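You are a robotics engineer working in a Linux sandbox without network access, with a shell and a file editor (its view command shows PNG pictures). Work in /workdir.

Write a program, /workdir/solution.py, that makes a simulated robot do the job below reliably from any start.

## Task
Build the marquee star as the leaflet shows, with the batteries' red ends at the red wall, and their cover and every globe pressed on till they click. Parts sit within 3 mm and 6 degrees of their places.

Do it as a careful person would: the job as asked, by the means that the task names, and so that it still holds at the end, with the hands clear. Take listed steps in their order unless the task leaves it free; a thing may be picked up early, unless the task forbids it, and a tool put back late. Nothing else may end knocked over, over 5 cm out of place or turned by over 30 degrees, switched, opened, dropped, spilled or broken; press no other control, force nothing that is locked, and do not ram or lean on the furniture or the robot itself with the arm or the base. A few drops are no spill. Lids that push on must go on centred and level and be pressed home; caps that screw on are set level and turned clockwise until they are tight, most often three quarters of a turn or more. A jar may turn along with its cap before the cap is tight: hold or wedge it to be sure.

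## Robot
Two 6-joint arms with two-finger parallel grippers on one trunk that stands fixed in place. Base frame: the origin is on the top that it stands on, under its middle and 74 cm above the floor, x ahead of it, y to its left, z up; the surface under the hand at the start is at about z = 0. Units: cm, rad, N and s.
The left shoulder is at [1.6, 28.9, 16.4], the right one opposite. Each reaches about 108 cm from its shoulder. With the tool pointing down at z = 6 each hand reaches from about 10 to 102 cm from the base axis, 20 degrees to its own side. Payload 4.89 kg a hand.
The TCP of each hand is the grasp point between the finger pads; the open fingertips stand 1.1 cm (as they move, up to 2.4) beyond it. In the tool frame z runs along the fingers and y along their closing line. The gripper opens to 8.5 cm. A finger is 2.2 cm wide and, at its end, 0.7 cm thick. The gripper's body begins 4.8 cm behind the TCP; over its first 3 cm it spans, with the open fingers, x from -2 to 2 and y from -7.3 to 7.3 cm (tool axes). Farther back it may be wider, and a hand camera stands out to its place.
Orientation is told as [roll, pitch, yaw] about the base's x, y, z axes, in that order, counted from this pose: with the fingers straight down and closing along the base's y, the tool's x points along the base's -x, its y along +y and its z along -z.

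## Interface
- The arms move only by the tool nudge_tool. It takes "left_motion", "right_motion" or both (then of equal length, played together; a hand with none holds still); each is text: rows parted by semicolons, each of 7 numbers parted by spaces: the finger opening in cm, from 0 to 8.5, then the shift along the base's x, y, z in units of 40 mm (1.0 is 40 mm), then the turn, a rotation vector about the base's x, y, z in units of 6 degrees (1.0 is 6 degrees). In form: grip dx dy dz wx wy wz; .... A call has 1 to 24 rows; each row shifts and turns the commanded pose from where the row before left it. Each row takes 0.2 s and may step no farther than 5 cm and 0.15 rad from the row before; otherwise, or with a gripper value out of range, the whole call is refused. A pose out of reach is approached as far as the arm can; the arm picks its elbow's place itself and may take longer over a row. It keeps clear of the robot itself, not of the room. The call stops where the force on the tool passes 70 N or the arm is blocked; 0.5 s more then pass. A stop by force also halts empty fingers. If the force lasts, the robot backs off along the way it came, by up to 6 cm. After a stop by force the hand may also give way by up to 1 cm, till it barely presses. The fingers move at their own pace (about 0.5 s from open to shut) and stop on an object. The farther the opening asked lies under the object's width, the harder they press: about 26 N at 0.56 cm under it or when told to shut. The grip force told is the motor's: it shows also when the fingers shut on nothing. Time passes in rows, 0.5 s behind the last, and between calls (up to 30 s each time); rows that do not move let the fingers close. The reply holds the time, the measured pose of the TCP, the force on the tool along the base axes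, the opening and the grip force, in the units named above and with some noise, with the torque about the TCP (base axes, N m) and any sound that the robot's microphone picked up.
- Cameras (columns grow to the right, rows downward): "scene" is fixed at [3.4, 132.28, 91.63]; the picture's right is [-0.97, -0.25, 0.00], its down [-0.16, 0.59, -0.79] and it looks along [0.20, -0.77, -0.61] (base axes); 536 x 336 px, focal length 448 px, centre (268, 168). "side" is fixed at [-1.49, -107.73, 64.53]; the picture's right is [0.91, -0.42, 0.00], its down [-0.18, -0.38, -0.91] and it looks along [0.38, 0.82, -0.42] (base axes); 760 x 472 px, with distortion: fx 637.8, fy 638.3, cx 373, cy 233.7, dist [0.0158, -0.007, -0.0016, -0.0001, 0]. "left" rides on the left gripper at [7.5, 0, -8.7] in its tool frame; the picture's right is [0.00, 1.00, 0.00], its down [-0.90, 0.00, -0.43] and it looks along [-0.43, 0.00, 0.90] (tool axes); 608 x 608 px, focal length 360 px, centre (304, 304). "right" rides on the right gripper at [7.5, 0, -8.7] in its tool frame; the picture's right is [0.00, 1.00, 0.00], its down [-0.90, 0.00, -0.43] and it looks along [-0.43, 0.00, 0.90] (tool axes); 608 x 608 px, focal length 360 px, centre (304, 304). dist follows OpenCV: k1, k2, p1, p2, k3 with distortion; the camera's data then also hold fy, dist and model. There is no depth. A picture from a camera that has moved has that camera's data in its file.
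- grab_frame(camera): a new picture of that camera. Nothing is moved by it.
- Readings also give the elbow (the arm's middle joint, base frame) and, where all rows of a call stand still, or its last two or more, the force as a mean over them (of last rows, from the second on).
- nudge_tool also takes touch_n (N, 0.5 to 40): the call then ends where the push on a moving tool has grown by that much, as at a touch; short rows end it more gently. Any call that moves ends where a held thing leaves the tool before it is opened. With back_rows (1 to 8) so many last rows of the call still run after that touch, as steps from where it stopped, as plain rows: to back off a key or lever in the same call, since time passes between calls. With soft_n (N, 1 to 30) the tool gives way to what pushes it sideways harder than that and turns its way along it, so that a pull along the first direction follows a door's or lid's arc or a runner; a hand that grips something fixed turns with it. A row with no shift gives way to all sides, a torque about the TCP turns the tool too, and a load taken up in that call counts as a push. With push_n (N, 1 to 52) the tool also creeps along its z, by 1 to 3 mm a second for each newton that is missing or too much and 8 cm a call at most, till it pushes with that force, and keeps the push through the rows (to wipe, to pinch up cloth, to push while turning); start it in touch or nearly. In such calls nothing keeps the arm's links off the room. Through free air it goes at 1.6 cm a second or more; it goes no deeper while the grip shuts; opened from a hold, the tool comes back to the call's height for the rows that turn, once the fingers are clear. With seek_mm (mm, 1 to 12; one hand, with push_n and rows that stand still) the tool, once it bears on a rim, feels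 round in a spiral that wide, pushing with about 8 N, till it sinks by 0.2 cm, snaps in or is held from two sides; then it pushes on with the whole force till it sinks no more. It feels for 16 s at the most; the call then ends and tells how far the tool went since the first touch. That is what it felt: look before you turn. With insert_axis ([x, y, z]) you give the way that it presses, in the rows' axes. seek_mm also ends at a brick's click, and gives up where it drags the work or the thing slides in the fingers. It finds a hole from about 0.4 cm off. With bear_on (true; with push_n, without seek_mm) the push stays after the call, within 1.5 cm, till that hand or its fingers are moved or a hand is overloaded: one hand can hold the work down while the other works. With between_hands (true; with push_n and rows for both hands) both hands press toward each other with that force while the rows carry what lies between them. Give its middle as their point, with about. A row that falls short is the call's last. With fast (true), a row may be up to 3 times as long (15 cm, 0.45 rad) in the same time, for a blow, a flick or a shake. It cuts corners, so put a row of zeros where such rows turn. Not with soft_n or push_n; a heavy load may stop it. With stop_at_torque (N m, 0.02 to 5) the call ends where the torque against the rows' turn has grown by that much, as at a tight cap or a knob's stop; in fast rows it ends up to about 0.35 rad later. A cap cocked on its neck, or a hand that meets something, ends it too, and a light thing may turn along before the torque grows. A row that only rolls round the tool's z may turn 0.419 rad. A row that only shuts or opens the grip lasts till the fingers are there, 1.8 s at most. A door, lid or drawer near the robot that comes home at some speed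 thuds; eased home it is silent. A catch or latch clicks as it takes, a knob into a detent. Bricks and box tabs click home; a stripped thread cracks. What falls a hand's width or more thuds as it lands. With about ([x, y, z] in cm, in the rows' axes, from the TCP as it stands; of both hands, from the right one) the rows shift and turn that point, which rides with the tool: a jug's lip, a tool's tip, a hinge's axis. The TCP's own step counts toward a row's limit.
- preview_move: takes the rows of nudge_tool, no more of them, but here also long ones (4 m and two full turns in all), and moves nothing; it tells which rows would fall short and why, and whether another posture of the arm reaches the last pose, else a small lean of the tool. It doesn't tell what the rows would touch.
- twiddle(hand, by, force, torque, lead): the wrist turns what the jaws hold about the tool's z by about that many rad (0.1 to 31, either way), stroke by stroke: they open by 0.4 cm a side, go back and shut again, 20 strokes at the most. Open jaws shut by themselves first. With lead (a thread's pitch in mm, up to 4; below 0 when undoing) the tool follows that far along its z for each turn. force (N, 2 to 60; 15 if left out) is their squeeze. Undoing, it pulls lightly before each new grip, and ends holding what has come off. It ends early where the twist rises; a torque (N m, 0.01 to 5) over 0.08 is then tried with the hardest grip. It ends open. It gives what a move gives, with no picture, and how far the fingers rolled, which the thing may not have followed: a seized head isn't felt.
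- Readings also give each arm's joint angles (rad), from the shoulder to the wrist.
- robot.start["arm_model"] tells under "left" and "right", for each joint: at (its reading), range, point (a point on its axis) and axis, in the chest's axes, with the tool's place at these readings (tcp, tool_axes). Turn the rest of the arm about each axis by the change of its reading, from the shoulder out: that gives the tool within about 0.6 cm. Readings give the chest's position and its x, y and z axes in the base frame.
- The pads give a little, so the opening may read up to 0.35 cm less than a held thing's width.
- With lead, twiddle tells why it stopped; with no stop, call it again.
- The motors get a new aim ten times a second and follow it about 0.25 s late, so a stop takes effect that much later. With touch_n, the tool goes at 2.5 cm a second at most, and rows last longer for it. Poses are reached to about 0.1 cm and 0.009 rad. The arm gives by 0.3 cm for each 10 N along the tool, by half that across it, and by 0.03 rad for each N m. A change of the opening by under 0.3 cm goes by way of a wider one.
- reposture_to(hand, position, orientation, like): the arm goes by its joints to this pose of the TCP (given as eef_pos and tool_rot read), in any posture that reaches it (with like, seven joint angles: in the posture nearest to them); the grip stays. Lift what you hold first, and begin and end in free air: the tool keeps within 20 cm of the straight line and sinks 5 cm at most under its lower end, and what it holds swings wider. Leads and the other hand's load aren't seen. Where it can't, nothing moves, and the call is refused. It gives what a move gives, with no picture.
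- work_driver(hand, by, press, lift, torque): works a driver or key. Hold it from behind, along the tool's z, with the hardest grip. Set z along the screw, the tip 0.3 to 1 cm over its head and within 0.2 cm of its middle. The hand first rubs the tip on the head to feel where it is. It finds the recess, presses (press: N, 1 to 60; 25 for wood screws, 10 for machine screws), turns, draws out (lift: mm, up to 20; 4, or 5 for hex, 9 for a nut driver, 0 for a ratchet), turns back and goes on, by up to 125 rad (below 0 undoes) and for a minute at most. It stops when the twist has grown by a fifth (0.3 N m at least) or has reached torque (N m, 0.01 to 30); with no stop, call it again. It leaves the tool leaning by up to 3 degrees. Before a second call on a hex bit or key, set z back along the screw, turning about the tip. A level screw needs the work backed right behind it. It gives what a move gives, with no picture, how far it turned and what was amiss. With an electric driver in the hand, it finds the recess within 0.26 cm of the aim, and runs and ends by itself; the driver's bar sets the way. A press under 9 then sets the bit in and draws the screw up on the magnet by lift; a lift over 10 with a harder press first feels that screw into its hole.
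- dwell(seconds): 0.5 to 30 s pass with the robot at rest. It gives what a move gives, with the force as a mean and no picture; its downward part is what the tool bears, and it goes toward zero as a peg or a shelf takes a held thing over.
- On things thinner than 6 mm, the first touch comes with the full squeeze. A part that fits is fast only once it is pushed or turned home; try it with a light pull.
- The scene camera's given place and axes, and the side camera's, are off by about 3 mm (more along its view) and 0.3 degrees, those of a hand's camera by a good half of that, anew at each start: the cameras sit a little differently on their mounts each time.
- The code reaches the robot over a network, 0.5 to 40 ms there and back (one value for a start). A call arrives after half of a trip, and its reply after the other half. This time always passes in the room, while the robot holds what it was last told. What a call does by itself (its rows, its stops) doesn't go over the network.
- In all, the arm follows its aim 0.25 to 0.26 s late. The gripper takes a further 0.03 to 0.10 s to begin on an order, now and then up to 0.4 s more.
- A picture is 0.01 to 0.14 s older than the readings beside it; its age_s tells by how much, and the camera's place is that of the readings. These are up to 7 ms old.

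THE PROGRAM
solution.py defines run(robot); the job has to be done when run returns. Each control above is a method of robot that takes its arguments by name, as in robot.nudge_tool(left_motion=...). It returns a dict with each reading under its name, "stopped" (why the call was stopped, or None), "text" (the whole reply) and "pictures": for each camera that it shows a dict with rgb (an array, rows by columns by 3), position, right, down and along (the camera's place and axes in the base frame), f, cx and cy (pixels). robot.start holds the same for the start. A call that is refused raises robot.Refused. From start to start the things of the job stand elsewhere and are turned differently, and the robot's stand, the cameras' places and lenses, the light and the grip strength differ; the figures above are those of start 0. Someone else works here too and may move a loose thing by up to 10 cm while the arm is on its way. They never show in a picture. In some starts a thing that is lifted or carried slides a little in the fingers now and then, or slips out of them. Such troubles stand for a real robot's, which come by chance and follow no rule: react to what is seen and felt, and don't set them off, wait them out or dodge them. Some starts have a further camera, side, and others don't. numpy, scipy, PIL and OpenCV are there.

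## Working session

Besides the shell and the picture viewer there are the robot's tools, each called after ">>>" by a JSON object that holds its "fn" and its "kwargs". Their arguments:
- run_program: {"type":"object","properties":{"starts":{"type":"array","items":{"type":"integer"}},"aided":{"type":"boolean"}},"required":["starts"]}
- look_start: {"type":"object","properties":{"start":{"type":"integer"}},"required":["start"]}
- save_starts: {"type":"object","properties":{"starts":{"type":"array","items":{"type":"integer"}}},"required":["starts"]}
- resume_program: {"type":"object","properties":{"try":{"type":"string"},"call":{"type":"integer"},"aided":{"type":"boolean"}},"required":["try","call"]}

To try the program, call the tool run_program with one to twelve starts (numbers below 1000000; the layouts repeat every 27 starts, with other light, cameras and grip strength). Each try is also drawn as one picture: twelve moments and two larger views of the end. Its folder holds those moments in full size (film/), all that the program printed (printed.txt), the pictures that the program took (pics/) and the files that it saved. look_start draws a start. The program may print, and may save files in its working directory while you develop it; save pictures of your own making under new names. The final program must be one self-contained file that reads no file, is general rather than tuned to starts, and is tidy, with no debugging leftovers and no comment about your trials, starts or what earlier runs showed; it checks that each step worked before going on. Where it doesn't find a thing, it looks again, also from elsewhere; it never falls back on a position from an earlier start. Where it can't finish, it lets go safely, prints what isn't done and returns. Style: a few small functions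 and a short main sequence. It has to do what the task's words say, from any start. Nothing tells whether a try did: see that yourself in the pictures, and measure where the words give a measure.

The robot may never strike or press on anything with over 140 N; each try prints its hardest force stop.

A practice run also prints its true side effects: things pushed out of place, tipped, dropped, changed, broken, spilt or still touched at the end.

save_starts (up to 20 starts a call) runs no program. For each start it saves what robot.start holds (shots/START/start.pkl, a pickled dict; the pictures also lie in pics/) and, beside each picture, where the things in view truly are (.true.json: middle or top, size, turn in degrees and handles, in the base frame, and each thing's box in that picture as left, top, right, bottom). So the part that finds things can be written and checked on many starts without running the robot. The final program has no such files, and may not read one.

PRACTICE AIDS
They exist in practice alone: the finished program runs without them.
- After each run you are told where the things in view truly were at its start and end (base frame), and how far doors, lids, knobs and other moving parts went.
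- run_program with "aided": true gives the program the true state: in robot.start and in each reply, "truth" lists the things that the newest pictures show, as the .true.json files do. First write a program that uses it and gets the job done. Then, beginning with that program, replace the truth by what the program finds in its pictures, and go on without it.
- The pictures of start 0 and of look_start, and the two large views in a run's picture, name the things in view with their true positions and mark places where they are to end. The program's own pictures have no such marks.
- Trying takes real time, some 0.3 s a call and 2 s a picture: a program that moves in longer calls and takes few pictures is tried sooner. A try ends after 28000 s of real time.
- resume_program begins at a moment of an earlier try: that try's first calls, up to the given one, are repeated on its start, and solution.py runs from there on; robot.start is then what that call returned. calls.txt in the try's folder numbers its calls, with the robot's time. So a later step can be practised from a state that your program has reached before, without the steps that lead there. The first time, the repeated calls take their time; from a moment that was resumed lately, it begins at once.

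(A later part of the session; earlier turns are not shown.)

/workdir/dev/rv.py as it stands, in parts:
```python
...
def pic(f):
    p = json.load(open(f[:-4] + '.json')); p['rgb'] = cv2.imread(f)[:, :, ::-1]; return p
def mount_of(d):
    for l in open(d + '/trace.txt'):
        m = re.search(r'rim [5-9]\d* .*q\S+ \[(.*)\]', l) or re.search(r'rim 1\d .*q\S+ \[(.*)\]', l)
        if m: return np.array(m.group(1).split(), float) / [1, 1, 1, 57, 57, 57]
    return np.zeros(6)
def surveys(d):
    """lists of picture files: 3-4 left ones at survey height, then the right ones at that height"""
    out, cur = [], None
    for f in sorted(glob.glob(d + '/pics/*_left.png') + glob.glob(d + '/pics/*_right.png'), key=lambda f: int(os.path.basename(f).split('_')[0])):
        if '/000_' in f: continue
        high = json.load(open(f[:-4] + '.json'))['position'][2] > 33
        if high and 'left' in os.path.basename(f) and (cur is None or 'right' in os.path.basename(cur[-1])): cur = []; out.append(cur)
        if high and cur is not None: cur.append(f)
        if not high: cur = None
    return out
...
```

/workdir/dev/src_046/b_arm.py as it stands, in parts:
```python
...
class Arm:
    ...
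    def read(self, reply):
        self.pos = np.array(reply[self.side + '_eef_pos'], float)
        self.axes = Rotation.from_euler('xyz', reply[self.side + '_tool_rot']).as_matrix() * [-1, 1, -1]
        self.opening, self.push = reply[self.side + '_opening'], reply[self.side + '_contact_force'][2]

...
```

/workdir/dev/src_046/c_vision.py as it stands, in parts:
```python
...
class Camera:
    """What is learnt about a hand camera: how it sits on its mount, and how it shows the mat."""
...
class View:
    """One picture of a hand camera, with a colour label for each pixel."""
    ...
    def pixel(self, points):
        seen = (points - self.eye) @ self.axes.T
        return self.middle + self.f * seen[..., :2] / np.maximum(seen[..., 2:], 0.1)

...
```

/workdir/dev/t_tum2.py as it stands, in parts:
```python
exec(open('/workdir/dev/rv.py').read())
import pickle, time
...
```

```bash
cd /workdir && cat src/e_bench.py
```

```text
# ---------------------------------------------------------------- the table

class Bench:
    """The two arms, and what is known of the things on the table."""

    def __init__(self, robot):
        self.left, self.right = Arm(robot, 'left'), Arm(robot, 'right')
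        self.leaflet = self.star = self.free = None
        self.loose, self.done, self.surveys = [], [], 0
        self.strayed = []  # parts, at the places where they went missing
        self.sightings = []  # pictures of raised parts, each with the place that it suggests

    def park(self, arm):
        place = arm.station(*PARKING[arm.side], z=CARRY_HEIGHT + 2 if arm.hold else SURVEY_HEIGHT)
        if gap(arm.aim, place) > 2 or np.hypot(*arm.aim[4:]) > 0.05:
            arm.travel(place, self.leaflet)

    def make_way(self, arm):
        self.park(self.left if arm is self.right else self.right)

    def travel(self, arm, goal):
        self.make_way(arm)
        arm.travel(goal, self.leaflet)

    def reaches(self, arm, goal, *beyond):
        """Whether the arm can go there, with its wrist clear of the leaflet, the wall and all that is on the table."""
        housings = np.vstack([arm.housings(pose) for pose in (goal, *beyond)])
        room = KDTree(self.leaflet.solid()[:, :3]).query(housings)[0].min() if self.leaflet else np.inf
        if min(room - 1, housings[:, 2].min() - 7) < HOUSING:
            return False
        self.make_way(arm)
        return arm.reaches([*arm.route(goal, self.leaflet), *beyond])

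    def look_from(self, arm, poses):
        arm.withdraw()
        arm.grip = 0 if arm.hold else 8.5
        views = []
        for pose in poses:
            if self.reaches(arm, pose):
                self.travel(arm, pose)
                views.append(arm.look())
        if not views:
            raise Trouble(f'the {arm.side} hand has no place to look from')
        return views

    def survey(self, busy):
        """Finds everything anew, each time from somewhat other places, and after trouble also where it arose."""
        shift = np.array([4, -3, 25, 0]) * ((self.surveys + 1) % 3 - 1)
        places = {arm: [arm.station(*place + shift) for place in STATIONS[arm.side]] for arm in (self.left, self.right)}
        places[busy] += [busy.station(*busy.aim[:2], turn) for turn in (-90, 90) if self.surveys]
        self.surveys += 1
        views = [view for arm in places for view in self.look_from(arm, places[arm])]
        self.leaflet = find_leaflet(views)
        views += self.sight_star(self.right, self.rough_star(views), views)
        self.loose, self.sightings, self.free = [], [], np.zeros(GRID.shape[:2], np.uint8)
        self.note(views)

    def rough_star(self, views):
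        """The body, bare or with the face on it. Once found, it can only be at or near its last place."""
        for pose in stars(views, GREY, RIM) + stars(views, TEAL, 4):
            if not self.leaflet.covers(pose) and (self.star is None or gap(pose, self.star) < 13):
                return pose
        if self.star is None:
            raise Trouble('the body is not in sight')
        return self.star

    def look_around(self, arm, place):
        x, y = self.leaflet.pushed_off(place[:2])
        return self.look_from(arm, [arm.station(x, y, turn, z=z) for turn, z in ((-100, 20), (0, 14), (110, 17))])

    def sight_star(self, arm, around, others=()):
        """Looks at the body from three sides. The first time, that also shows how the camera sits on its mount."""
        views = self.look_around(arm, around)
        both = views + [view for view in others if view.camera is arm.camera]
        mount = [] if arm.camera.calibrated else [0.17] * 3 + [0.003] * 3
        star, quality = fit_rim(both if mount else views, self.rough_star(both), (14, 8, 4, 2, 2), mount)
        yaw = None if self.done else red_wall_yaw(views, star)  # fitted parts hide the wall and show red themselves
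        if quality > 0.6 and (yaw is not None or self.star is not None):
            star[3] = self.star[3] + wrap(star[3] - self.star[3], 2 * PI / 5) if yaw is None else yaw
            self.star, arm.camera.calibrated = at_height(star, 0), True
        elif mount:
            arm.camera.mount = np.zeros(6)
            raise Trouble('the body is not clear to see')
        return views

    def place_of(self, step):
        return np.r_[placed(step.pose[:3], self.star), self.star[3] + step.pose[3], 0]

    def is_on_body(self, part):
        return cv2.pointPolygonTest(np.float32(placed(RIM_OUTSIDE, self.star)[:, :2]), part.pose[:2], False) > 0

    def failures_at(self, pose):
        """How often a grip with the fingers at this place and in this line has failed in the present step."""
        return sum(gap(pose, old.pose) < 1.5 and abs(wrap(pose[3] - old.pose[3], PI)) < 0.3 for old in self.strayed)

    def is_loose(self, part, view):
        """Whether a sighting can be a loose part, and no print on the leaflet or piece of the star."""
        seats = [self.place_of(step)[:3] for step in self.done if KINDS[step.name] is KINDS[part.name]]
        fitted = any(view.apart(part.pose[None, :3], seat) < 0.9 for seat in seats)
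        printed = self.leaflet.covers(np.linspace(part.pose[:3], view.eye, 30))
        fallen = any(gap(part.pose, lost.pose) < 15 for lost in self.strayed)
        plausible = part.raised if self.is_on_body(part) else fallen or not part.raised
        return plausible and -0.7 < part.pose[2] < 8 and not fitted and not printed

    def find_height(self, part, view):
        """Moves a raised part along its line of sight to where other pictures' lines of sight cross it."""
        line = view.on_level(part.pose[None, :3], np.arange(KINDS[part.name].rest, 7, 0.1)[:, None])
        votes = sum(np.exp(-(other.apart(line, place) / 0.4) ** 2) for other, place in self.sightings)
        part.pose[:3] = line[np.argmax(votes - 0.02 * abs(line[:, 2] - part.pose[2]))]

    def note(self, views):
        """Enters the bare mat and the loose parts that these pictures show, and gives those parts back."""
        finders = [*{(FINDERS[step.name], False) for step in STEPS if step not in self.done},
                   *{(FINDERS[part.name], True) for part in self.strayed}]
        found = [(part, view) for finder, raised in finders for view in views for part in finder(view, raised)]
        self.sightings += [(view, part.pose[:3].copy()) for part, view in found if part.raised]
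        for part, view in found:
            if part.raised:
                self.find_height(part, view)
        found.sort(key=lambda seen: seen[0].quality / np.linalg.norm(seen[0].pose[:3] - seen[1].eye) - seen[0].raised)
        if len(views) > 1 and self.strayed and self.strayed[0].name == 'cover':
            found += find_tumbled_cover(views, [lost.pose for lost in self.strayed])
        found = [part for part, view in found if self.is_loose(part, view)]
        for part in found:
            self.loose = [old for old in self.loose if gap(old.pose, part.pose) > 1.2 + (old.name == part.name) * 0.4]
            self.loose.append(part)
        for view in views:
            self.free |= ndimage.binary_opening(view.from_above(0) == MAT, iterations=2)
        for solid in self.solids():
            hull = cv2.convexHull(np.int32((solid[:, :2] - GRID[0, 0])[:, ::-1] / CELL))
            cv2.polylines(cv2.fillConvexPoly(self.free, hull, 1), [hull], True, 1, int(3 / CELL))
        return found

    def solids(self, without=None):
        """The body and the parts, each as spheres."""
        things = [(BODY, self.star), *[(KINDS[step.name].solid, self.place_of(step)) for step in self.done],
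                  *[(KINDS[part.name].solid, part.pose) for part in self.loose if part is not without]]
        return [np.c_[placed(solid[:, :3], pose), solid[:, 3]] for solid, pose in things]

    def obstacles(self, around, without=None):
        """All that stands near a place, as spheres. Whatever else covers the mat is taken to be as high as the rack."""
        cells = GRID[::2, ::2][self.free[::2, ::2] == 0]
        cells = cells[(gap(cells, around) < 9) & (around[2] < 1.7)]
        tall = np.vstack([self.leaflet.solid(), *self.solids(without)])
        return np.vstack([tall[gap(tall, around) < 30], np.c_[cells, np.tile([1.1, 0], (len(cells), 1))]])

    def free_spots(self, arm, radius):
        """Places on the hand's side of the table where a part can be put down and gripped again, the best first."""
        spots = GRID[::4, ::4].reshape(-1, 2)
        room = ndimage.distance_transform_edt(self.free)[::4, ::4].ravel() * CELL + 1.5
        room = np.minimum(room, KDTree(np.vstack([self.leaflet.solid(), *self.solids()])[:, :2]).query(spots)[0])
        merit = np.minimum(room - radius, 7) - 0.08 * gap(spots, arm.aim)
        handy = (abs(gap(spots, arm.base) - 48) < 14) & (spots[:, 0] > 15) & (room > radius + 1)
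        for _ in range(5):
            if handy.any():
                spot = spots[np.argmax(np.where(handy, merit, -np.inf))]
                handy &= gap(spots, spot) > 10
                yield spot


# ---------------------------------------------------------------- planning

def hand_blocks(opening):
    """Blocks that hold the hand, in the tool's frame: from x, to x, half the width in y, front end in z."""
    half, tip = opening / 2, max(fingertip(opening), fingertip(opening - 1))
    return np.array([[-1.1, 1.1, half + 0.8, tip], [-1.4, 1.4, half + 1.6, tip - 1.5], [-2, 2, half + 3.3, tip - 3.75],
                     [-2, 2, 7.3, -4], [-6, 3.75, 4, -7.3], [3, 9.5, 2, -7], [-5, 5, 5, -14]])


def clearance(pose, opening, obstacles):
    """How near the hand comes to the spheres on its way along the fingers to this pose."""
    start, end, half, front = hand_blocks(opening).T[..., None]
    x, y, z = ((obstacles[:, :3] - pose[:3]) @ tool_axes(pose)).T
    between = (opening / 2 - 0.3) * (front > -3)
    beyond = np.array([np.maximum(start - x, x - end), np.maximum(between - abs(y), abs(y) - half), z - front])
    distance = np.linalg.norm(np.maximum(beyond, 0), axis=0) + np.minimum(beyond.max(0), 0)
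    return (distance - obstacles[:, 3]).min(initial=9)


def lowest(pose, opening):
    """The height of the hand's lowest corner."""
    (start, end, half, front), (x, y, z) = hand_blocks(opening).T, tool_axes(pose)[2]
    return pose[2] + min(np.minimum(start * x, end * x) - half * abs(y) + front * z)


@dataclass
class Option:
    """A pose that the hand could take, with the opening that it needs there."""
    cost: float
    pose: np.ndarray
    opening: float
    obstacles: np.ndarray
    hold: Hold = None
    part: Part = None


def choose(bench, arm, options, purpose):
    """The option within reach that is best by its own cost, its clearance and the wrist's twist."""
    ranked = []
    for option in options:
        pose = arm.wound(option.pose)
        room = clearance(pose, option.opening, option.obstacles) if arm.at_ease(pose) else -1
        if room >= 0:
            cost = option.cost + 14 * max(0, 0.6 - room) ** 2 + 0.1 * abs(arm.twist(pose))
            ranked.append(replace(option, cost=cost, pose=pose))
    for option in sorted(ranked, key=lambda option: option.cost)[:250]:
        if bench.reaches(arm, backed(option.pose, 8), option.pose):
            return option
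    raise Trouble(f'there is no way to {purpose}')


def seat_poses(bench, hold, step):
    place, turns = bench.place_of(step), KINDS[step.name].turns
    return [hold.hand_pose(place[:3], place[3] + 2 * PI * k / turns) for k in range(turns)]


def reaching(point, yaw, pitch, width, room):
    """The hand's pose that has the point well between the pads, and their corners just clear of what is under it."""
    aside = 0.9 * np.sin(pitch)
    depth = min(0.9, (room - 0.2 - (1.1 - abs(aside)) * abs(np.sin(pitch))) / np.cos(pitch))
    return np.r_[placed([-aside, 0, fingertip(width) - depth], np.r_[point, yaw, pitch]), yaw, pitch, 0]


def grasps(bench, arm, part, step):
    """The ways to grip a part. Unless the hand is upright and in line with it, it must be put down and regripped."""
    kind, lying = KINDS[part.name], part.pose[4] > 0
    obstacles = bench.obstacles(part.pose, part) - [0, 0, 0, 0.2 * part.raised]
    count = max(kind.turns, 4)
    pitches = deg([0, 15, -15, 27, -27, 36, -36, 45, -45])
    for index, pitch, along in itertools.product(range(count), pitches, {0, kind.slack, -kind.slack}):
        turn = 2 * PI * index / count
        crosswise = bool((count == 4 or lying) and abs(np.sin(turn)) > 0.6)
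        if crosswise and along:
            continue
        point = placed([along, 0, -0.35 if lying and crosswise else kind.grip], part.pose)
        pose = reaching(point, part.pose[3] - turn, pitch, kind.widths[crosswise], kind.room)
        offset = (part.pose[:3] - pose[:3]) @ tool_axes(pose)
        hold = Hold(part.name, kind.widths[crosswise], offset, turn, (pitch, 0), kind.rest)
        if not (lying or crosswise or pitch or along or part.raised and kind.clicks):
            hold.ready = any(arm.at_ease(seat) for seat in seat_poses(bench, hold, step))
        cost = 2.5 * (not hold.ready) + 0.8 * crosswise + 0.4 * abs(along) + abs(pitch)
        cost += 0.02 * gap(pose, arm.aim) + 3 * (1 - part.quality) + 1.5 * bench.failures_at(pose)
        cost += -10 if bench.is_on_body(part) else 3 * part.raised  # on the body it lies in the way of the others
        if lying:
            righted = pitch - LYING * np.cos(turn)
            if index % (count // 2) == 0 and abs(righted) < deg(47):
                hold.lean, cost = (righted, 0), cost + 1.5 * abs(righted) - 1
            else:
                hold.rest, cost = BALL, cost + 3
        yield Option(cost, pose, hold.width + 1.2, obstacles, hold, part)
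        yield Option(cost + 0.7, pose, hold.width + 0.6, obstacles, hold, part)


def cover_grips():
    """Poses of the hand in the cover's frame, with their widths: on the tab, across the plate, or pinching its edge."""
    kind = KINDS['cover']
    for quarter, pitch in itertools.product(range(4), deg(np.arange(-180, 180, 12))):
        yaw, tab, plate = quarter * PI / 2, kind.widths[quarter % 2], 2 * COVER[0, 1 - quarter % 2]
        if abs(pitch) < deg(40):
            yield reaching([0, 0, kind.grip], yaw, pitch, tab, kind.room), tab
        for along in (0, -1.2, 1.2, np.copysign(2.2, pitch)):
            pose = np.r_[along * heading(yaw), -0.12, yaw, pitch, 0]
            yield backed(pose, fingertip(plate) - 0.65 + abs(np.sin(pitch))), plate
    for point in along_edges(box_corners(4.7, 4.0, [-0.12]), 0.8)[0]:
        for turn, roll in itertools.product(deg([0, -20, 20, -40, 40]), (PI / 2, -PI / 2)):
            yield backed(np.r_[point, bearing(point) + turn + roll, 0, roll], FINGERTIP - 0.4), 0.25


def righting_hold(own, width):
    """The hold of the cover in such a grip, and its cost. If the hand can lean far enough, it is put down tab up."""
    axes = turned(*own[3:])
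    normal = axes[2] if slant(axes[2]) < deg(133) else -axes[2]
    up = turned(bearing(normal), min(slant(normal), max(deg(45), slant(normal) - deg(76))))[:, 2]
    lean, rest = (-np.arcsin(up[0]), np.arctan2(up[1], up[2])), -min(np.r_[COVER, TAB] @ axes @ up)
    hold = Hold('cover', width, -own[:3] @ tool_axes(own), 0, lean, rest)
    fall = max(0, 0.1 - lowest(hold.hand_pose(np.array([0, 0, rest]), 0), width + 1))
    hold.rest += fall
    return hold, fall + slant(axes @ up) ** 2 / 2


def tumbled_grasps(bench, part):
    """The ways to grip a cover that lies any way up. As a last resort, the fingers feel their way past the body."""
    obstacles, floor = bench.obstacles(part.pose, part), 0.5 if bench.is_on_body(part) else 0.05
    for own, width in cover_grips():
        pose = composed(own, part.pose)
        lean = slant(turned(*pose[3:])[:, 2])
        if lean < deg(52) and lowest(pose, width + 1) > floor:
            hold, cost = righting_hold(own, width)
            cost += lean + 1.5 * bench.failures_at(pose) + 0.3 * (width not in KINDS['cover'].widths)
            for extra, play, brushing in ((0, 1.2, 0.2), (0.7, 0.6, 0.2), (8, 0.6, 0.7)):
                yield Option(cost + extra, pose, width + play, obstacles - [0, 0, 0, brushing], hold, part)
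```

```bash
cd /workdir && cat src/f_steps.py; cat dev/dbg.py; sed -n 36,60p runs/046_start243004/trace.txt | cut -c1-260
```

```text
# ---------------------------------------------------------------- working

def pick(bench, arm, step):
    """Goes to a part for this step, makes sure of its place from close by, and lifts it."""
    def near(views):
        return [part for part in bench.note(views) if part.name == step.name and gap(part.pose, best.part.pose) < 6]

    seen = []
    for _ in range(6):
        parts = [part for part in bench.loose if part.name == step.name]
        options = [option for part in parts
                   for option in (tumbled_grasps(bench, part) if part.tumbled else grasps(bench, arm, part, step))]
        best = choose(bench, arm, options, f'grip a {step.name}')
        arm.grip = best.opening
        bench.travel(arm, backed(best.pose, 7 + KINDS[step.name].radius))
        bench.loose.remove(best.part)
        if best.part in seen:
            return grip(arm, best.pose, best.hold)
        seen = [] if best.part.tumbled else near([arm.look()])
        if not seen:
            bench.strayed.append(best.part)
            seen = near(bench.look_around(arm, best.part.pose))
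    raise Trouble(f'no {step.name} is clear to see')


def take_hold(arm, hold):
    opening = arm.grip
    arm.set_grip(0)
    if not hold.least_width - 0.5 < arm.opening < hold.width + 0.35:
        arm.set_grip(opening)
        raise Trouble(f'the fingers missed the {hold.name}')
    arm.hold = hold


def grip(arm, pose, hold):
    """Goes down, grips and lifts. Fingertips that touch are first raised, as the fingers stretch when they shut."""
    end = backed(pose, -KINDS[hold.name].dip)
    if not (arm.move(backed(pose, 1.2), step=1, rest=2, touch_n=6) and arm.move(end, step=0.15, touch_n=3)):
        arm.move(at_height(arm.aim, arm.pos[2] + 0.07 + fingertip(hold.width) - fingertip(arm.opening)))
        if arm.pos[2] > pose[2] + 1.6:
            raise Trouble(f'something is in the way to the {hold.name}')
    take_hold(arm, hold)
    arm.withdraw()


def release(arm, pose):
    """Lets go of the held part where it touches down, at about this pose."""
    if arm.move(at_height(pose, pose[2] + 1.2), step=1, touch_n=6):
        for touch in (2, 3):
            if arm.pos[2] > pose[2] + 0.5:
                arm.move(at_height(pose, pose[2] - 0.8), step=0.1, touch_n=touch)
    arm.let_go()
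    arm.withdraw()


def put_down(bench, arm):
    """Stands the held part on a free spot, turned so that it is easy to grip again."""
    hold, options = arm.hold, []
    for rank, spot in enumerate(bench.free_spots(arm, KINDS[hold.name].radius)):
        origin = np.r_[spot, hold.rest]
        obstacles = bench.obstacles(origin)
        for yaw in deg(np.arange(0, 360, 24)):
            part = Part(hold.name, np.r_[origin, yaw, LYING * (hold.rest == BALL)])
            cost = 0.5 * rank + 0.05 * abs(np.linalg.norm(arm.wrist(part.pose)) - 50)
            options.append(Option(cost, hold.hand_pose(origin, yaw), hold.width + 1, obstacles, hold, part))
    best = choose(bench, arm, options, f'put the {hold.name} down')
    bench.travel(arm, backed(best.pose, 8))
    release(arm, best.pose)
    bench.loose.append(best.part)


def fetch(bench, arm, step):
    """Ends with a part for this step in a grip in which it can be fitted."""
    for _ in range(4):
        pick(bench, arm, step)
        if arm.hold.ready:
            return
        put_down(bench, arm)
    raise Trouble(f'the {step.name} can only be gripped askew')


def fit_held(view, name, guess):
    if name == 'battery':
        return fit_battery(view, guess, [0.3, 0.3, 0.05, 0.01, 0.01])
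    if name == 'cover':
        return fit([view], hull_outline(COVER), guess, [0.3, 0.3, 0.1, 0.02, 0.02], (8, 4, 2))
    if name == 'face':
        return fit([view], face_outline, guess, [0.5, 0.5, 0.2, 0.05, 0.03], (16, 8, 4, 2), TEALNESS)
    pose, quality = fit([view], globe_outline, np.r_[guess, 0], [0.2, 0.2, 0.15, 0, 0.04, 0.04], (8, 4, 2))
    return np.r_[placed([0, 0, -NECK_END], pose) + [0, 0, NECK_END], pose[3:5]], quality


def measure_hold(view, arm):
    """Corrects arm.hold by what the picture shows between the fingers. The farther a slide, the more proof it needs."""
    hold, yaw = arm.hold, bearing(arm.axes[:, 1]) - PI / 2
    expected, fits = arm.pos + arm.axes @ hold.offset, []
    for down, along in itertools.product((0, 0.35, 0.7), (0, -0.35, 0.35, -0.7, 0.7)):
        pose, quality = fit_held(view, hold.name, np.r_[expected + arm.axes @ [along, 0, down], yaw + hold.turn, 0])
        fits.append((quality - 0.15 * np.linalg.norm(pose[:3] - expected), pose))
        if fits[-1][0] > 0.87:
            break
    merit, pose = max(fits, key=lambda result: result[0])
    if merit < 0.53:
        raise Trouble(f'the {hold.name} sits badly in the fingers')
    hold.offset, hold.turn = (pose[:3] - arm.pos) @ arm.axes, pose[3] - yaw
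    if hold.name == 'face':
        view.hide(view.pixel(placed(FACE, pose)))


def lower(arm, seat, kind):
    """Lowers the held part in small steps till it is firmly home or stuck; tells whether it has entered its place."""
    for _ in range(36):
        inside = arm.clicked or arm.pos[2] < seat[2] + kind.entry
        limit = TOUCH if not inside else HARD if kind.clicks and not arm.clicked else FIRM
        if arm.push > limit or arm.pos[2] < seat[2] - 0.6:
            break
        if not inside:
            arm.trim()
        arm.send([at_height(arm.aim if inside else seat, arm.aim[2] - 0.12)] * 3)
    return inside


def press(arm, seat, kind):
    """Brings the held part down on its seat, and tells whether it is home."""
    arm.clicked, above = False, at_height(seat, seat[2] + kind.entry + 1.1)
    if not arm.move(above, step=1, rest=2, touch_n=6):
        raise Trouble(f'something is in the way of the {arm.hold.name}')
    for attempt in range(3):
        inside = lower(arm, seat, kind)
        if not inside and attempt == 2:
            arm.send([arm.aim] * 5, push_n=2 * TOUCH, seek_mm=2)
            inside = lower(arm, seat, kind)
        if inside:
            return arm.clicked if kind.clicks else arm.push > TOUCH
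        arm.move(above, step=1, rest=2)
    return False


def finish(bench, arm, step):
    """Takes the open hand off a fitted part. The step is done unless the part springs out meanwhile."""
    arm.withdraw()
    if KINDS[step.name].clicks and not arm.clicked:
        raise Trouble(f'the {step.name} sprang out')
    bench.done.append(step)


def insert(bench, arm, step):
    """Lines the held part up with its place, both seen in one picture, and fits it."""
    def seat():
        options = [Option(0, pose, arm.opening + 1, bench.leaflet.solid()) for pose in seat_poses(bench, hold, step)]
        return choose(bench, arm, options, f'bring the {step.name} to its place').pose

    hold, kind = arm.hold, KINDS[step.name]
    for _ in range(4):
        above = at_height(seat(), CARRY_HEIGHT)
        for height in sorted({hold.carry, CARRY_HEIGHT}):
            bench.travel(arm, at_height(above, height))
        view = arm.look()
        measure_hold(view, arm)
        star, quality = fit_rim([view], bench.star)
        if quality < 0.5:
            bench.sight_star(bench.right, bench.star)
            continue
        bench.star = at_height(star, 0)
        if press(arm, seat(), kind):
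            arm.let_go()
            if arm.clicked or not kind.clicks:
                return finish(bench, arm, step)
            take_hold(arm, hold)
    raise Trouble(f'the {step.name} does not go home')


def carry_out(bench, step):
    """Does one step of the leaflet. After a failed attempt it frees the hand and looks at everything again."""
    arm = bench.left if step.name == 'face' else bench.right
    bench.strayed = []
    for attempt in range(8):
        try:
            if arm.hold:
                put_down(bench, arm)
            if attempt or not bench.surveys:
                bench.survey(arm)
            if not arm.camera.calibrated:
                bench.sight_star(arm, bench.star)
            fetch(bench, arm, step)
            return insert(bench, arm, step)
        except Trouble as trouble:
            print(f'Fitting a {step.name}: {trouble}.')
            bench.strayed.append(Part(step.name, arm.measured()))


def stand_clear(bench):
    for arm in (bench.right, bench.left):
        with contextlib.suppress(Trouble):
            if arm.hold:
                put_down(bench, arm)
        with contextlib.suppress(Trouble):
            if arm.hold:
                release(arm, at_height(arm.aim, 2.5))
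            bench.park(arm)


def run(robot):
    bench = Bench(robot)
    for step in STEPS:
        carry_out(bench, step)
        if step not in bench.done:
            break
    stand_clear(bench)
    missing = [step.name for step in STEPS if step not in bench.done]
    print('Not fitted: ' + ', '.join(missing) + '.' if missing else 'The star is built.')


# ---- development trace
import time as _t, traceback as _tb, pickle as _pk
np.set_printoptions(suppress=True, precision=2, linewidth=200)
_F = open('trace.txt', 'w'); _S = dict(n=0, pic=0, t=0, truth=[], t0=_t.time())
def _log(*a): print('%4d %4.0f' % (_S['n'], _S['t']), *a, file=_F, flush=True)
class _Robot:
    def __init__(s, r): s.r = r; s.start = r.start; s.Refused = r.Refused
    def __getattr__(s, k):
        def call(**kw):
            _S['n'] += 1; out = getattr(s.r, k)(**kw); _S['t'] = out.get('t', _S['t'])
            if k == 'grab_frame':
                _S['pic'] += 1; _S['lastpic'] = out['pictures'][kw['camera']]; _S['truth'] = out.get('truth', [])
            if k == 'preview_move' and 'every row' not in out['text']: _S.setdefault('why', []).append(out['text'].split('(row')[-1][:45])
            if k == 'nudge_tool':
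                for l in out['text'].split('\n'):
                    if not re.match(r'(t:|left_|right_|chest |heard|stopped in|(left|right) joints allow)', l) and l not in _S.setdefault('said', set()): _S['said'].add(l); _log('   SAID', l[:150])
                side = 'left' if 'left_motion' in kw else 'right'
                heard = [l for l in out['text'].split('\n') if 'heard' in l or 'seek' in l or 'spiral' in l]
                o = {a: b for a, b in kw.items() if 'motion' not in a}
                if _S.get('low') is not None and not o and not out['stopped']: _S['low'].append('%+.2f,%+.2f,%+.1f z%.2f/%.0f%s' % (*(np.array(out[side + '_eef_pos']) - _S['seat'][:3])[:2], np.degrees(wrap(out[side + '_tool_rot'][2] - _S['seat'][3])), out[side + '_eef_pos'][2] - _S['seat'][2], out[side + '_contact_force'][2], ' '.join(heard)[6:]))
                elif o or out['stopped'] or heard or 'out of reach' in out['text']:
                    _log('   nudge', side[0], o, np.array(out[side + '_eef_pos']), 'F', np.array(out[side + '_contact_force']).round(1), 'op', out[side + '_opening'], str(out['stopped'] or '')[:70] + (' SHORT ' + out['text'].split('out of reach')[1][:90] if 'out of reach' in out['text'] else ''), ' '.join(heard)[:160])
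            return out
        return call
def _wrap(name, after=None, before=None):
    f = globals()[name]
    def g(*a, **k):
        if before: before(*a, **k)
        r = f(*a, **k)
        if after: after(r, *a, **k)
        return r
    globals()[name] = g
def _d(p): return np.r_[p[:3], np.degrees(p[3:])]
_wrap('carry_out', before=lambda b, s: _log('STEP', STEPS.index(s), s.name, 'real %.0f' % (_t.time() - _S['t0'])))
_wrap('choose', lambda r, b, a, o, p: _log('  choose', p, 'cost %.2f' % r.cost, _d(r.pose), 'clear %.2f' % clearance(r.pose, r.opening, r.obstacles), *((_d(r.part.pose), 'q%.2f' % r.part.quality, 'ready' if r.hold.ready else 'RELAY lean %s w%.2f rest %.1f' % (np.degrees(r.hold.lean).round(), r.hold.width, r.hold.rest)) if r.part else ())) if 'bring' not in p else None)
_wrap('fit_rim', lambda r, v, g, *a: _log('  rim', len(v), _d(r[0]), 'moved', _d(r[0] - g)[[0, 1, 3]], 'q%.2f' % r[1], *([v[0].camera.mount * [1, 1, 1, 57, 57, 57]] if len(a) > 1 else [])))
_H = []
_wrap('fit_held', lambda r, *a: _H.append(r))
def _mh(v, a): _H.clear(); _S['old'] = (a.hold.offset.copy(), a.hold.turn); a.hold.name in ('battery', 'cover', 'face') and _pk.dump((a.pos, a.axes, a.opening, a.hold.name, a.hold.offset, a.hold.turn, a.camera.mount, a.camera.mat, _S['lastpic']), open('held_%03d.pkl' % _S['n'], 'wb'))
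_wrap('measure_hold', lambda r, v, a: _log('  held', a.hold.offset, 'change', a.hold.offset - _S['old'][0], 'turn %.2f' % np.degrees(a.hold.turn - _S['old'][1]), 'q%.2f/%d' % (max(h[1] for h in _H), len(_H)), 'pitch %.1f' % np.degrees(max(_H, key=lambda h: h[1])[0][4])), _mh)
_wrap('press', lambda r, a, s, k: _log('  pressed', r, 'off', a.pos - s[:3], 'yaw %.2f' % np.degrees(wrap(bearing(a.axes[:, 1]) - PI / 2 - s[3]))), lambda a, s, k: _log('  seat', _d(s)))
def _lb(a, s, k): _S['low'] = []; _S['seat'] = s
def _la(r, a, s, k): _log('  lower', r, ' | '.join(_S['low'])); _S['low'] = None
_wrap('lower', _la, _lb)
_sg = Arm.set_grip
def _setgrip(s, o): _sg(s, o); o or _log('   shut', s.opening, s.pos)
Arm.set_grip = _setgrip
_sv = Bench.survey
def _survey(s, b):
    _sv(s, b); _log('  leaflet', _d(s.leaflet.pose), 'wall', s.leaflet.wall, 'star', _d(s.star), 'real %.0f' % (_t.time() - _S['t0']))
    _log('  loose', '; '.join('%s %s %.2f' % (p.name[:5], _d(p.pose).round(1), p.quality) for p in sorted(s.loose, key=lambda p: p.name)))
    cv2.imwrite('free_%d.png' % s.surveys, np.uint8(s.free[::-1, ::-1]) * 255)
Bench.survey = _survey
_ti = Trouble.__init__
def _tr(s, *a): _log('TROUBLE', *a, *(_S.get('why', [])[-2:] if 'no way' in a[0] else ())); _ti(s, *a)
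Trouble.__init__ = _tr
_run = run
def run(robot):
    try: _run(_Robot(robot))
    except Exception: _log(_tb.format_exc()); raise
    _log('END pics', _S['pic'], 'real %.0f' % (_t.time() - _S['t0']))
 155  216 STEP 2 cover real 265
 160  216   choose grip a cover cost 3.63 [ 23.69 -27.3    3.06 104.16  15.     0.  ] clear 3.15 [ 23.78 -27.66   0.36 104.16   0.  ] q1.00 RELAY lean [15.  0.] w1.17 rest 0.3
 167  221   choose grip a cover cost 2.96 [ 23.62 -27.34   3.05 104.09  15.     0.  ] clear 3.10 [ 23.72 -27.7    0.34 104.09   0.  ] q1.00 RELAY lean [15.  0.] w1.17 rest 0.3
 169  228    nudge r {'touch_n': 6} [ 23.41 -27.06   4.17] F [ 0.1  0.4 -0.6] op 2.4  
 170  230    nudge r {'touch_n': 3} [ 23.56 -27.32   2.84] F [-0.8  0.  -0.7] op 2.4 stopped in row 11 (right hand): the force on the tool changed by as mu 
 172  232    shut 1.16 [ 23.55 -27.41   2.95]
 173  235    nudge r {} [ 23.24 -26.17  13.25] F [-0.2  0.  -0.3] op 0.0 stopped in row 8 (right hand): the held thing left the tool; the comma 
 173  235 TROUBLE the cover left the fingers
 225  326   rim 3 [35.14  6.42  4.72 -0.8   0.  ] moved [-0.11 -0.33 -0.8 ] q0.97 [ 0.17  0.1  -0.27  0.02 -0.03 -0.05]
 225  326   leaflet [58.75  8.5   0.    0.    0.  ] wall 78.5 star [35.14  6.42  0.   -0.8   0.  ] real 406
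 225  326   loose cover [ 23.2 -26.5   0.3 103.5   0. ] 0.96; face [34.5 39.7  0.2 35.9  0. ] 1.00; pink  [ 53.8 -11.6   2.1   0.    0. ] 1.00; pink  [ 32.  -29.    2.3   0.    0. ] 1.00; pink  [ 32.  -14.7   2.6   0.    0. ] 1.00; pink  [ 37.5 -14.7   2.6   0
 232  326   choose grip a cover cost 4.38 [ 23.55 -26.38   2.92  13.49  15.     0.  ] clear 1.54 [ 23.21 -26.47   0.31 103.49   0.  ] q0.96 RELAY lean [15.  0.] w3.40 rest 0.3
 242  361   choose grip a cover cost 3.63 [ 23.6  -26.41   2.92  13.55  15.     0.  ] clear 1.56 [ 23.26 -26.5    0.31 103.55   0.  ] q1.00 RELAY lean [15.  0.] w3.40 rest 0.3
 244  367    nudge r {'touch_n': 6} [ 24.07 -26.3    4.09] F [ 0.  -1.   0.3] op 4.62  
 245  370    nudge r {'touch_n': 3} [ 23.55 -26.51   2.6 ] F [-0.3 -0.3  0.1] op 4.64 stopped in row 13 (right hand): the force on the tool changed by as mu 
 247  373    shut 3.59 [ 23.52 -26.49   2.84]
 249  375   choose put the cover down cost 0.66 [ 58.35 -32.96   2.91   6.    15.     0.  ] clear 4.65 [ 58.  -33.    0.3  96.    0. ] q1.00 RELAY lean [15.  0.] w3.40 rest 0.3
 250  376    nudge r {} [ 32.22 -23.38  13.19] F [ 0.7 -0.2 -0.2] op 0.03 stopped in row 6 (right hand): the held thing left the tool; the comma 
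 250  376 TROUBLE the cover left the fingers
 301  463   rim 3 [35.13  6.41  4.72 -0.78  0.  ] moved [-0.12 -0.34 -0.78] q0.94 [ 0.17  0.1  -0.27  0.02 -0.03 -0.05]
 301  463   leaflet [59.    8.25  0.    0.    0.  ] wall 78.5 star [35.13  6.41  0.   -0.78  0.  ] real 573
 301  463   loose face [34.6 39.5  0.3 36.   0. ] 1.00; pink  [ 53.8 -11.6   2.1   0.    0. ] 1.00; pink  [ 50.2 -41.1   1.9   0.    0. ] 1.00; pink  [ 37.5 -14.7   2.6   0.    0. ] 1.00; pink  [ 31.9 -29.1   2.6   0.    0. ] 1.00; pink  [ 32.  -14.7   2.6   0
 301  463 TROUBLE there is no way to grip a cover  2: the arm would meet the robot's body; shor  10: the arm would meet the robot's body; sho
 353  573   rim 3 [35.14  6.43  4.72 -0.79  0.  ] moved [ 0.14  0.18 -0.79] q0.95 [ 0.17  0.1  -0.27  0.02 -0.03 -0.05]
 353  573   leaflet [58.75  8.25  0.    0.    0.  ] wall 78.5 star [35.14  6.43  0.   -0.79  0.  ] real 705
```

View /workdir/runs/046_start243004/film.png

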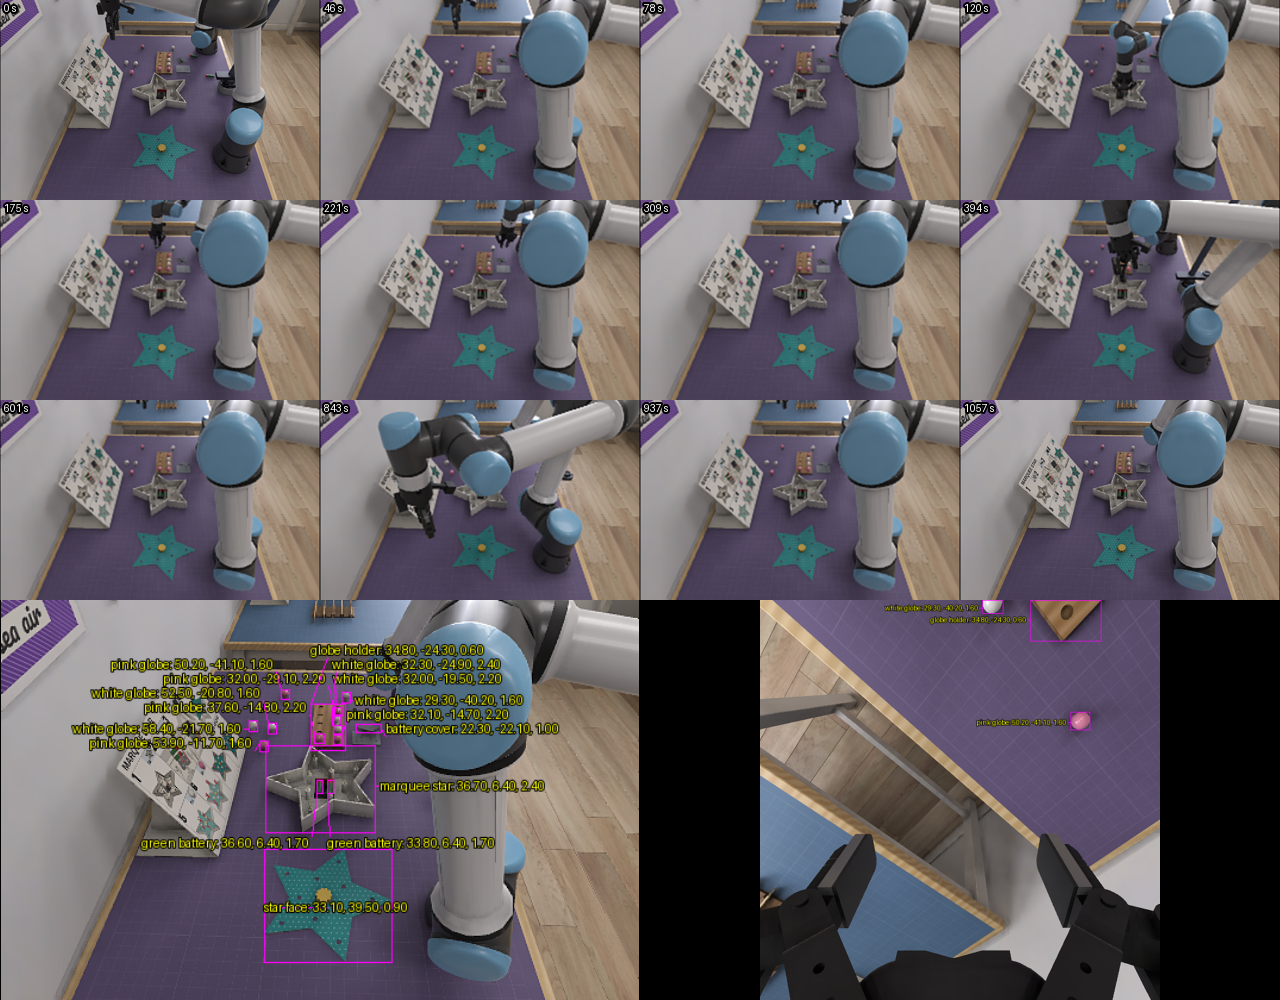

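```bash
cd /workdir && cat > dev/q1.py <<'E'
exec(open('dev/rv.py').read())
d='runs/046_start243004'
fs=[f for f in sorted(glob.glob(d+'/pics/*_right.png'), key=lambda f:int(os.path.basename(f).split('_')[0]))]
cam=Camera(); cam.mount=mount_of(d)
tiles=[]
for f in fs:
    n=int(os.path.basename(f).split('_')[0])
    if n<38: continue
    v=View(pic(f),cam,8.5)
    p=v.pixel(np.array([22.3,-22.1,1.0]))
    if 40<p[0]<570 and 40<p[1]<500:
        r=int(9*v.f/np.linalg.norm(v.eye-[22.3,-22.1,1]))
        im=cv2.getRectSubPix(cv2.imread(f),(2*r,2*r),(float(p[0]),float(p[1])))
        im=cv2.resize(im,(320,320),interpolation=cv2.INTER_CUBIC)
        cv2.putText(im,'%d z%.0f'%(n,v.eye[2]),(4,16),0,0.5,(0,255,255),1)
        tiles.append(im)
tiles=tiles[:16]
while len(tiles)%4: tiles.append(0*tiles[0])
cv2.imwrite('v/a.png',np.vstack([np.hstack(tiles[i:i+4]) for i in range(0,len(tiles),4)]))
print([[os.path.basename(f) for f in s] for s in surveys(d)])
E
python dev/q1.py; cat dev/t_tum2.py; cat dev/h_cover.py
```

```text
[['005_left.png', '008_left.png', '012_left.png', '015_left.png', '021_right.png', '025_right.png', '028_right.png', '032_right.png', '035_right.png', '039_right.png'], ['207_left.png', '210_left.png', '213_left.png', '217_left.png', '222_right.png', '226_right.png', '229_right.png', '232_right.png', '235_right.png', '239_right.png', '242_right.png', '246_right.png'], ['290_left.png', '294_left.png', '297_left.png', '300_left.png', '305_right.png', '309_right.png', '312_right.png', '315_right.png', '318_right.png', '321_right.png', '324_right.png', '329_right.png'], ['346_left.png', '349_left.png', '352_left.png', '355_left.png', '361_right.png', '364_right.png', '367_right.png', '370_right.png', '373_right.png', '376_right.png', '379_right.png', '384_right.png'],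 ['401_left.png', '404_left.png', '407_left.png', '410_left.png', '416_right.png', '419_right.png', '422_right.png', '425_right.png', '428_right.png', '431_right.png', '434_right.png', '439_right.png'], ['456_left.png', '459_left.png', '462_left.png', '465_left.png', '470_right.png', '473_right.png', '477_right.png', '480_right.png', '483_right.png', '486_right.png', '489_right.png', '493_right.png'], ['510_left.png', '513_left.png', '517_left.png', '520_left.png', '525_right.png', '528_right.png', '531_right.png', '534_right.png', '537_right.png', '540_right.png', '543_right.png', '547_right.png'], ['565_left.png', '568_left.png', '571_left.png', '574_left.png', '579_right.png', '582_right.png', '585_right.png', '588_right.png', '592_right.png', '595_right.png', '598_right.png', '602_right.png']]
exec(open('/workdir/dev/rv.py').read())
import pickle, time
def _d(p): return np.r_[p[:3], np.degrees(p[3:])]
def load(f):
    vs, places, truth = pickle.load(open(f, 'rb')); V = []
    for png, given, foc, mid, mount, mat, br in vs:
        c = Camera(); c.mount, c.mat, c.brightness = mount, mat, br
        V.append(View(dict(rgb=cv2.imdecode(png, 1), f=foc, cx=mid[0] + .5, cy=mid[1] + .5, position=given[0], right=given[1][0], down=given[1][1], along=given[1][2]), c, 8.5))
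    return V, places, [t for t in truth if 'cover' in t['name']], truth
def crop(v, c, pose=None, r=110, sc=1.5):
    im = np.uint8(np.clip(v.rgb[..., ::-1] * 1.4, 0, 255)).copy()
    if pose is not None:
        for pts in (COVER[4:], TAB): cv2.polylines(im, [np.int32(v.pixel(placed(pts, pose)))], True, (0, 255, 255), 1)
    x, y = v.pixel(np.array(c, float)); return cv2.resize(cv2.getRectSubPix(im, (2 * r, 2 * r), (float(x), float(y))), None, fx=sc, fy=sc)
if __name__ == '__main__' and len(sys.argv) > 1:
    rows = []
    for f in sys.argv[1:]:
        V, places, t, _ = load(f); t0 = time.time(); r = list(find_tumbled_cover(V, places)); t = t[0] if t else dict(centre=[0,0,0], tilt=0)
        s = 'NONE'
        if r:
            p = r[0][0]; e = np.linalg.norm(placed([0, 0, .275], p.pose) - t['centre']); dt = np.degrees(slant(turned(*p.pose[3:])[:, 2])) - t['tilt']
            s = 'err %.2f tilt %+.0f q%.2f %s' % (e, dt, p.quality, 'BAD' * int(e > .35 or abs(dt) > 6))
        print(f[5:], len(V), t['centre'], t['tilt'], s, '%.1fs' % (time.time() - t0))
        rows.append(np.hstack([crop(v, t['centre'], r[0][0].pose if r else None) for v in V[-3:]]))
    if len(rows) < 7: cv2.imwrite('/workdir/v/a.png', np.vstack(rows))

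# ---- harness: drop the cover over the body again and again
import random as _r
def _tc(): return '; '.join('%s y%s t%s' % (t['centre'], t['yaw'], t['tilt']) for t in _S['truth'] if 'cover' in t['name'])
_ftc = find_tumbled_cover
def find_tumbled_cover(views, places):
    r = list(_ftc(views, places))
    _log('  tumbled', len(views), [(_d(p.pose).round(1), 'tilt %.0f' % np.degrees(slant(turned(*p.pose[3:])[:, 2])), 'q%.2f' % p.quality) for p, v in r], 'TRUE', _tc())
    _pk.dump(([(cv2.imencode('.png', np.uint8(v.rgb))[1], v.given, v.f, v.middle, v.camera.mount, v.camera.mat, v.brightness) for v in views], places, _S['truth']), open('tum_%04d.pkl' % _S['n'], 'wb'))
    return r
def _test(robot):
    rng = _r.Random(float(sum(robot.start['pictures']['scene']['position'])))
    bench = Bench(robot)
    for s in STEPS[:2]: carry_out(bench, s)
    arm, step = bench.right, STEPS[2]
    bench.strayed = []
    for cycle in range(CYCLES + 1):
        for attempt in range(3):
            try:
                if arm.hold: put_down(bench, arm)
                if attempt: bench.survey(arm)
                elif cycle:
                    bench.loose = [p for p in bench.loose if p.name != 'cover']; bench.note(bench.sight_star(arm, bench.star))
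                fetch(bench, arm, step); break
            except Trouble as t:
                print('  ', t); bench.strayed.append(Part('cover', arm.measured()))
        else:
            print('FAILED cycle', cycle, _tc()); return
        print('ok', cycle, end='; ')
        if cycle == CYCLES: break
        way = heading(rng.uniform(0.9, 2.3)); at = bench.star[:2] - way * rng.uniform(2.5, 8)
        v = rng.uniform(1.5, 3.5); pose = arm.station(*(at - 3 * v * way), rng.uniform(-90, 90), z=8.6); _log('CYCLE', cycle + 1, at - bench.star[:2])
        try:
            bench.travel(arm, pose)
            ps = [pose + np.r_[way * k * v, 0, 0, 0, 0] for k in range(1, 5)]
            rows = [r.split() for r in arm.rows(ps)['right_motion'].split(';')]
            for r in rows[2:]: r[0] = '2.2'
            arm.read(robot.nudge_tool(right_motion='; '.join(' '.join(r) for r in rows))); arm.aim, arm.aim_axes, arm.hold, arm.grip = ps[-1], tool_axes(ps[-1]), None, 2.2
        except Trouble as t: print('  ', t)
        bench.strayed = [Part('cover', arm.measured())]
    try: insert(bench, arm, step)
    except Trouble as t: print(t)
_run = _test
CYCLES = 6
```

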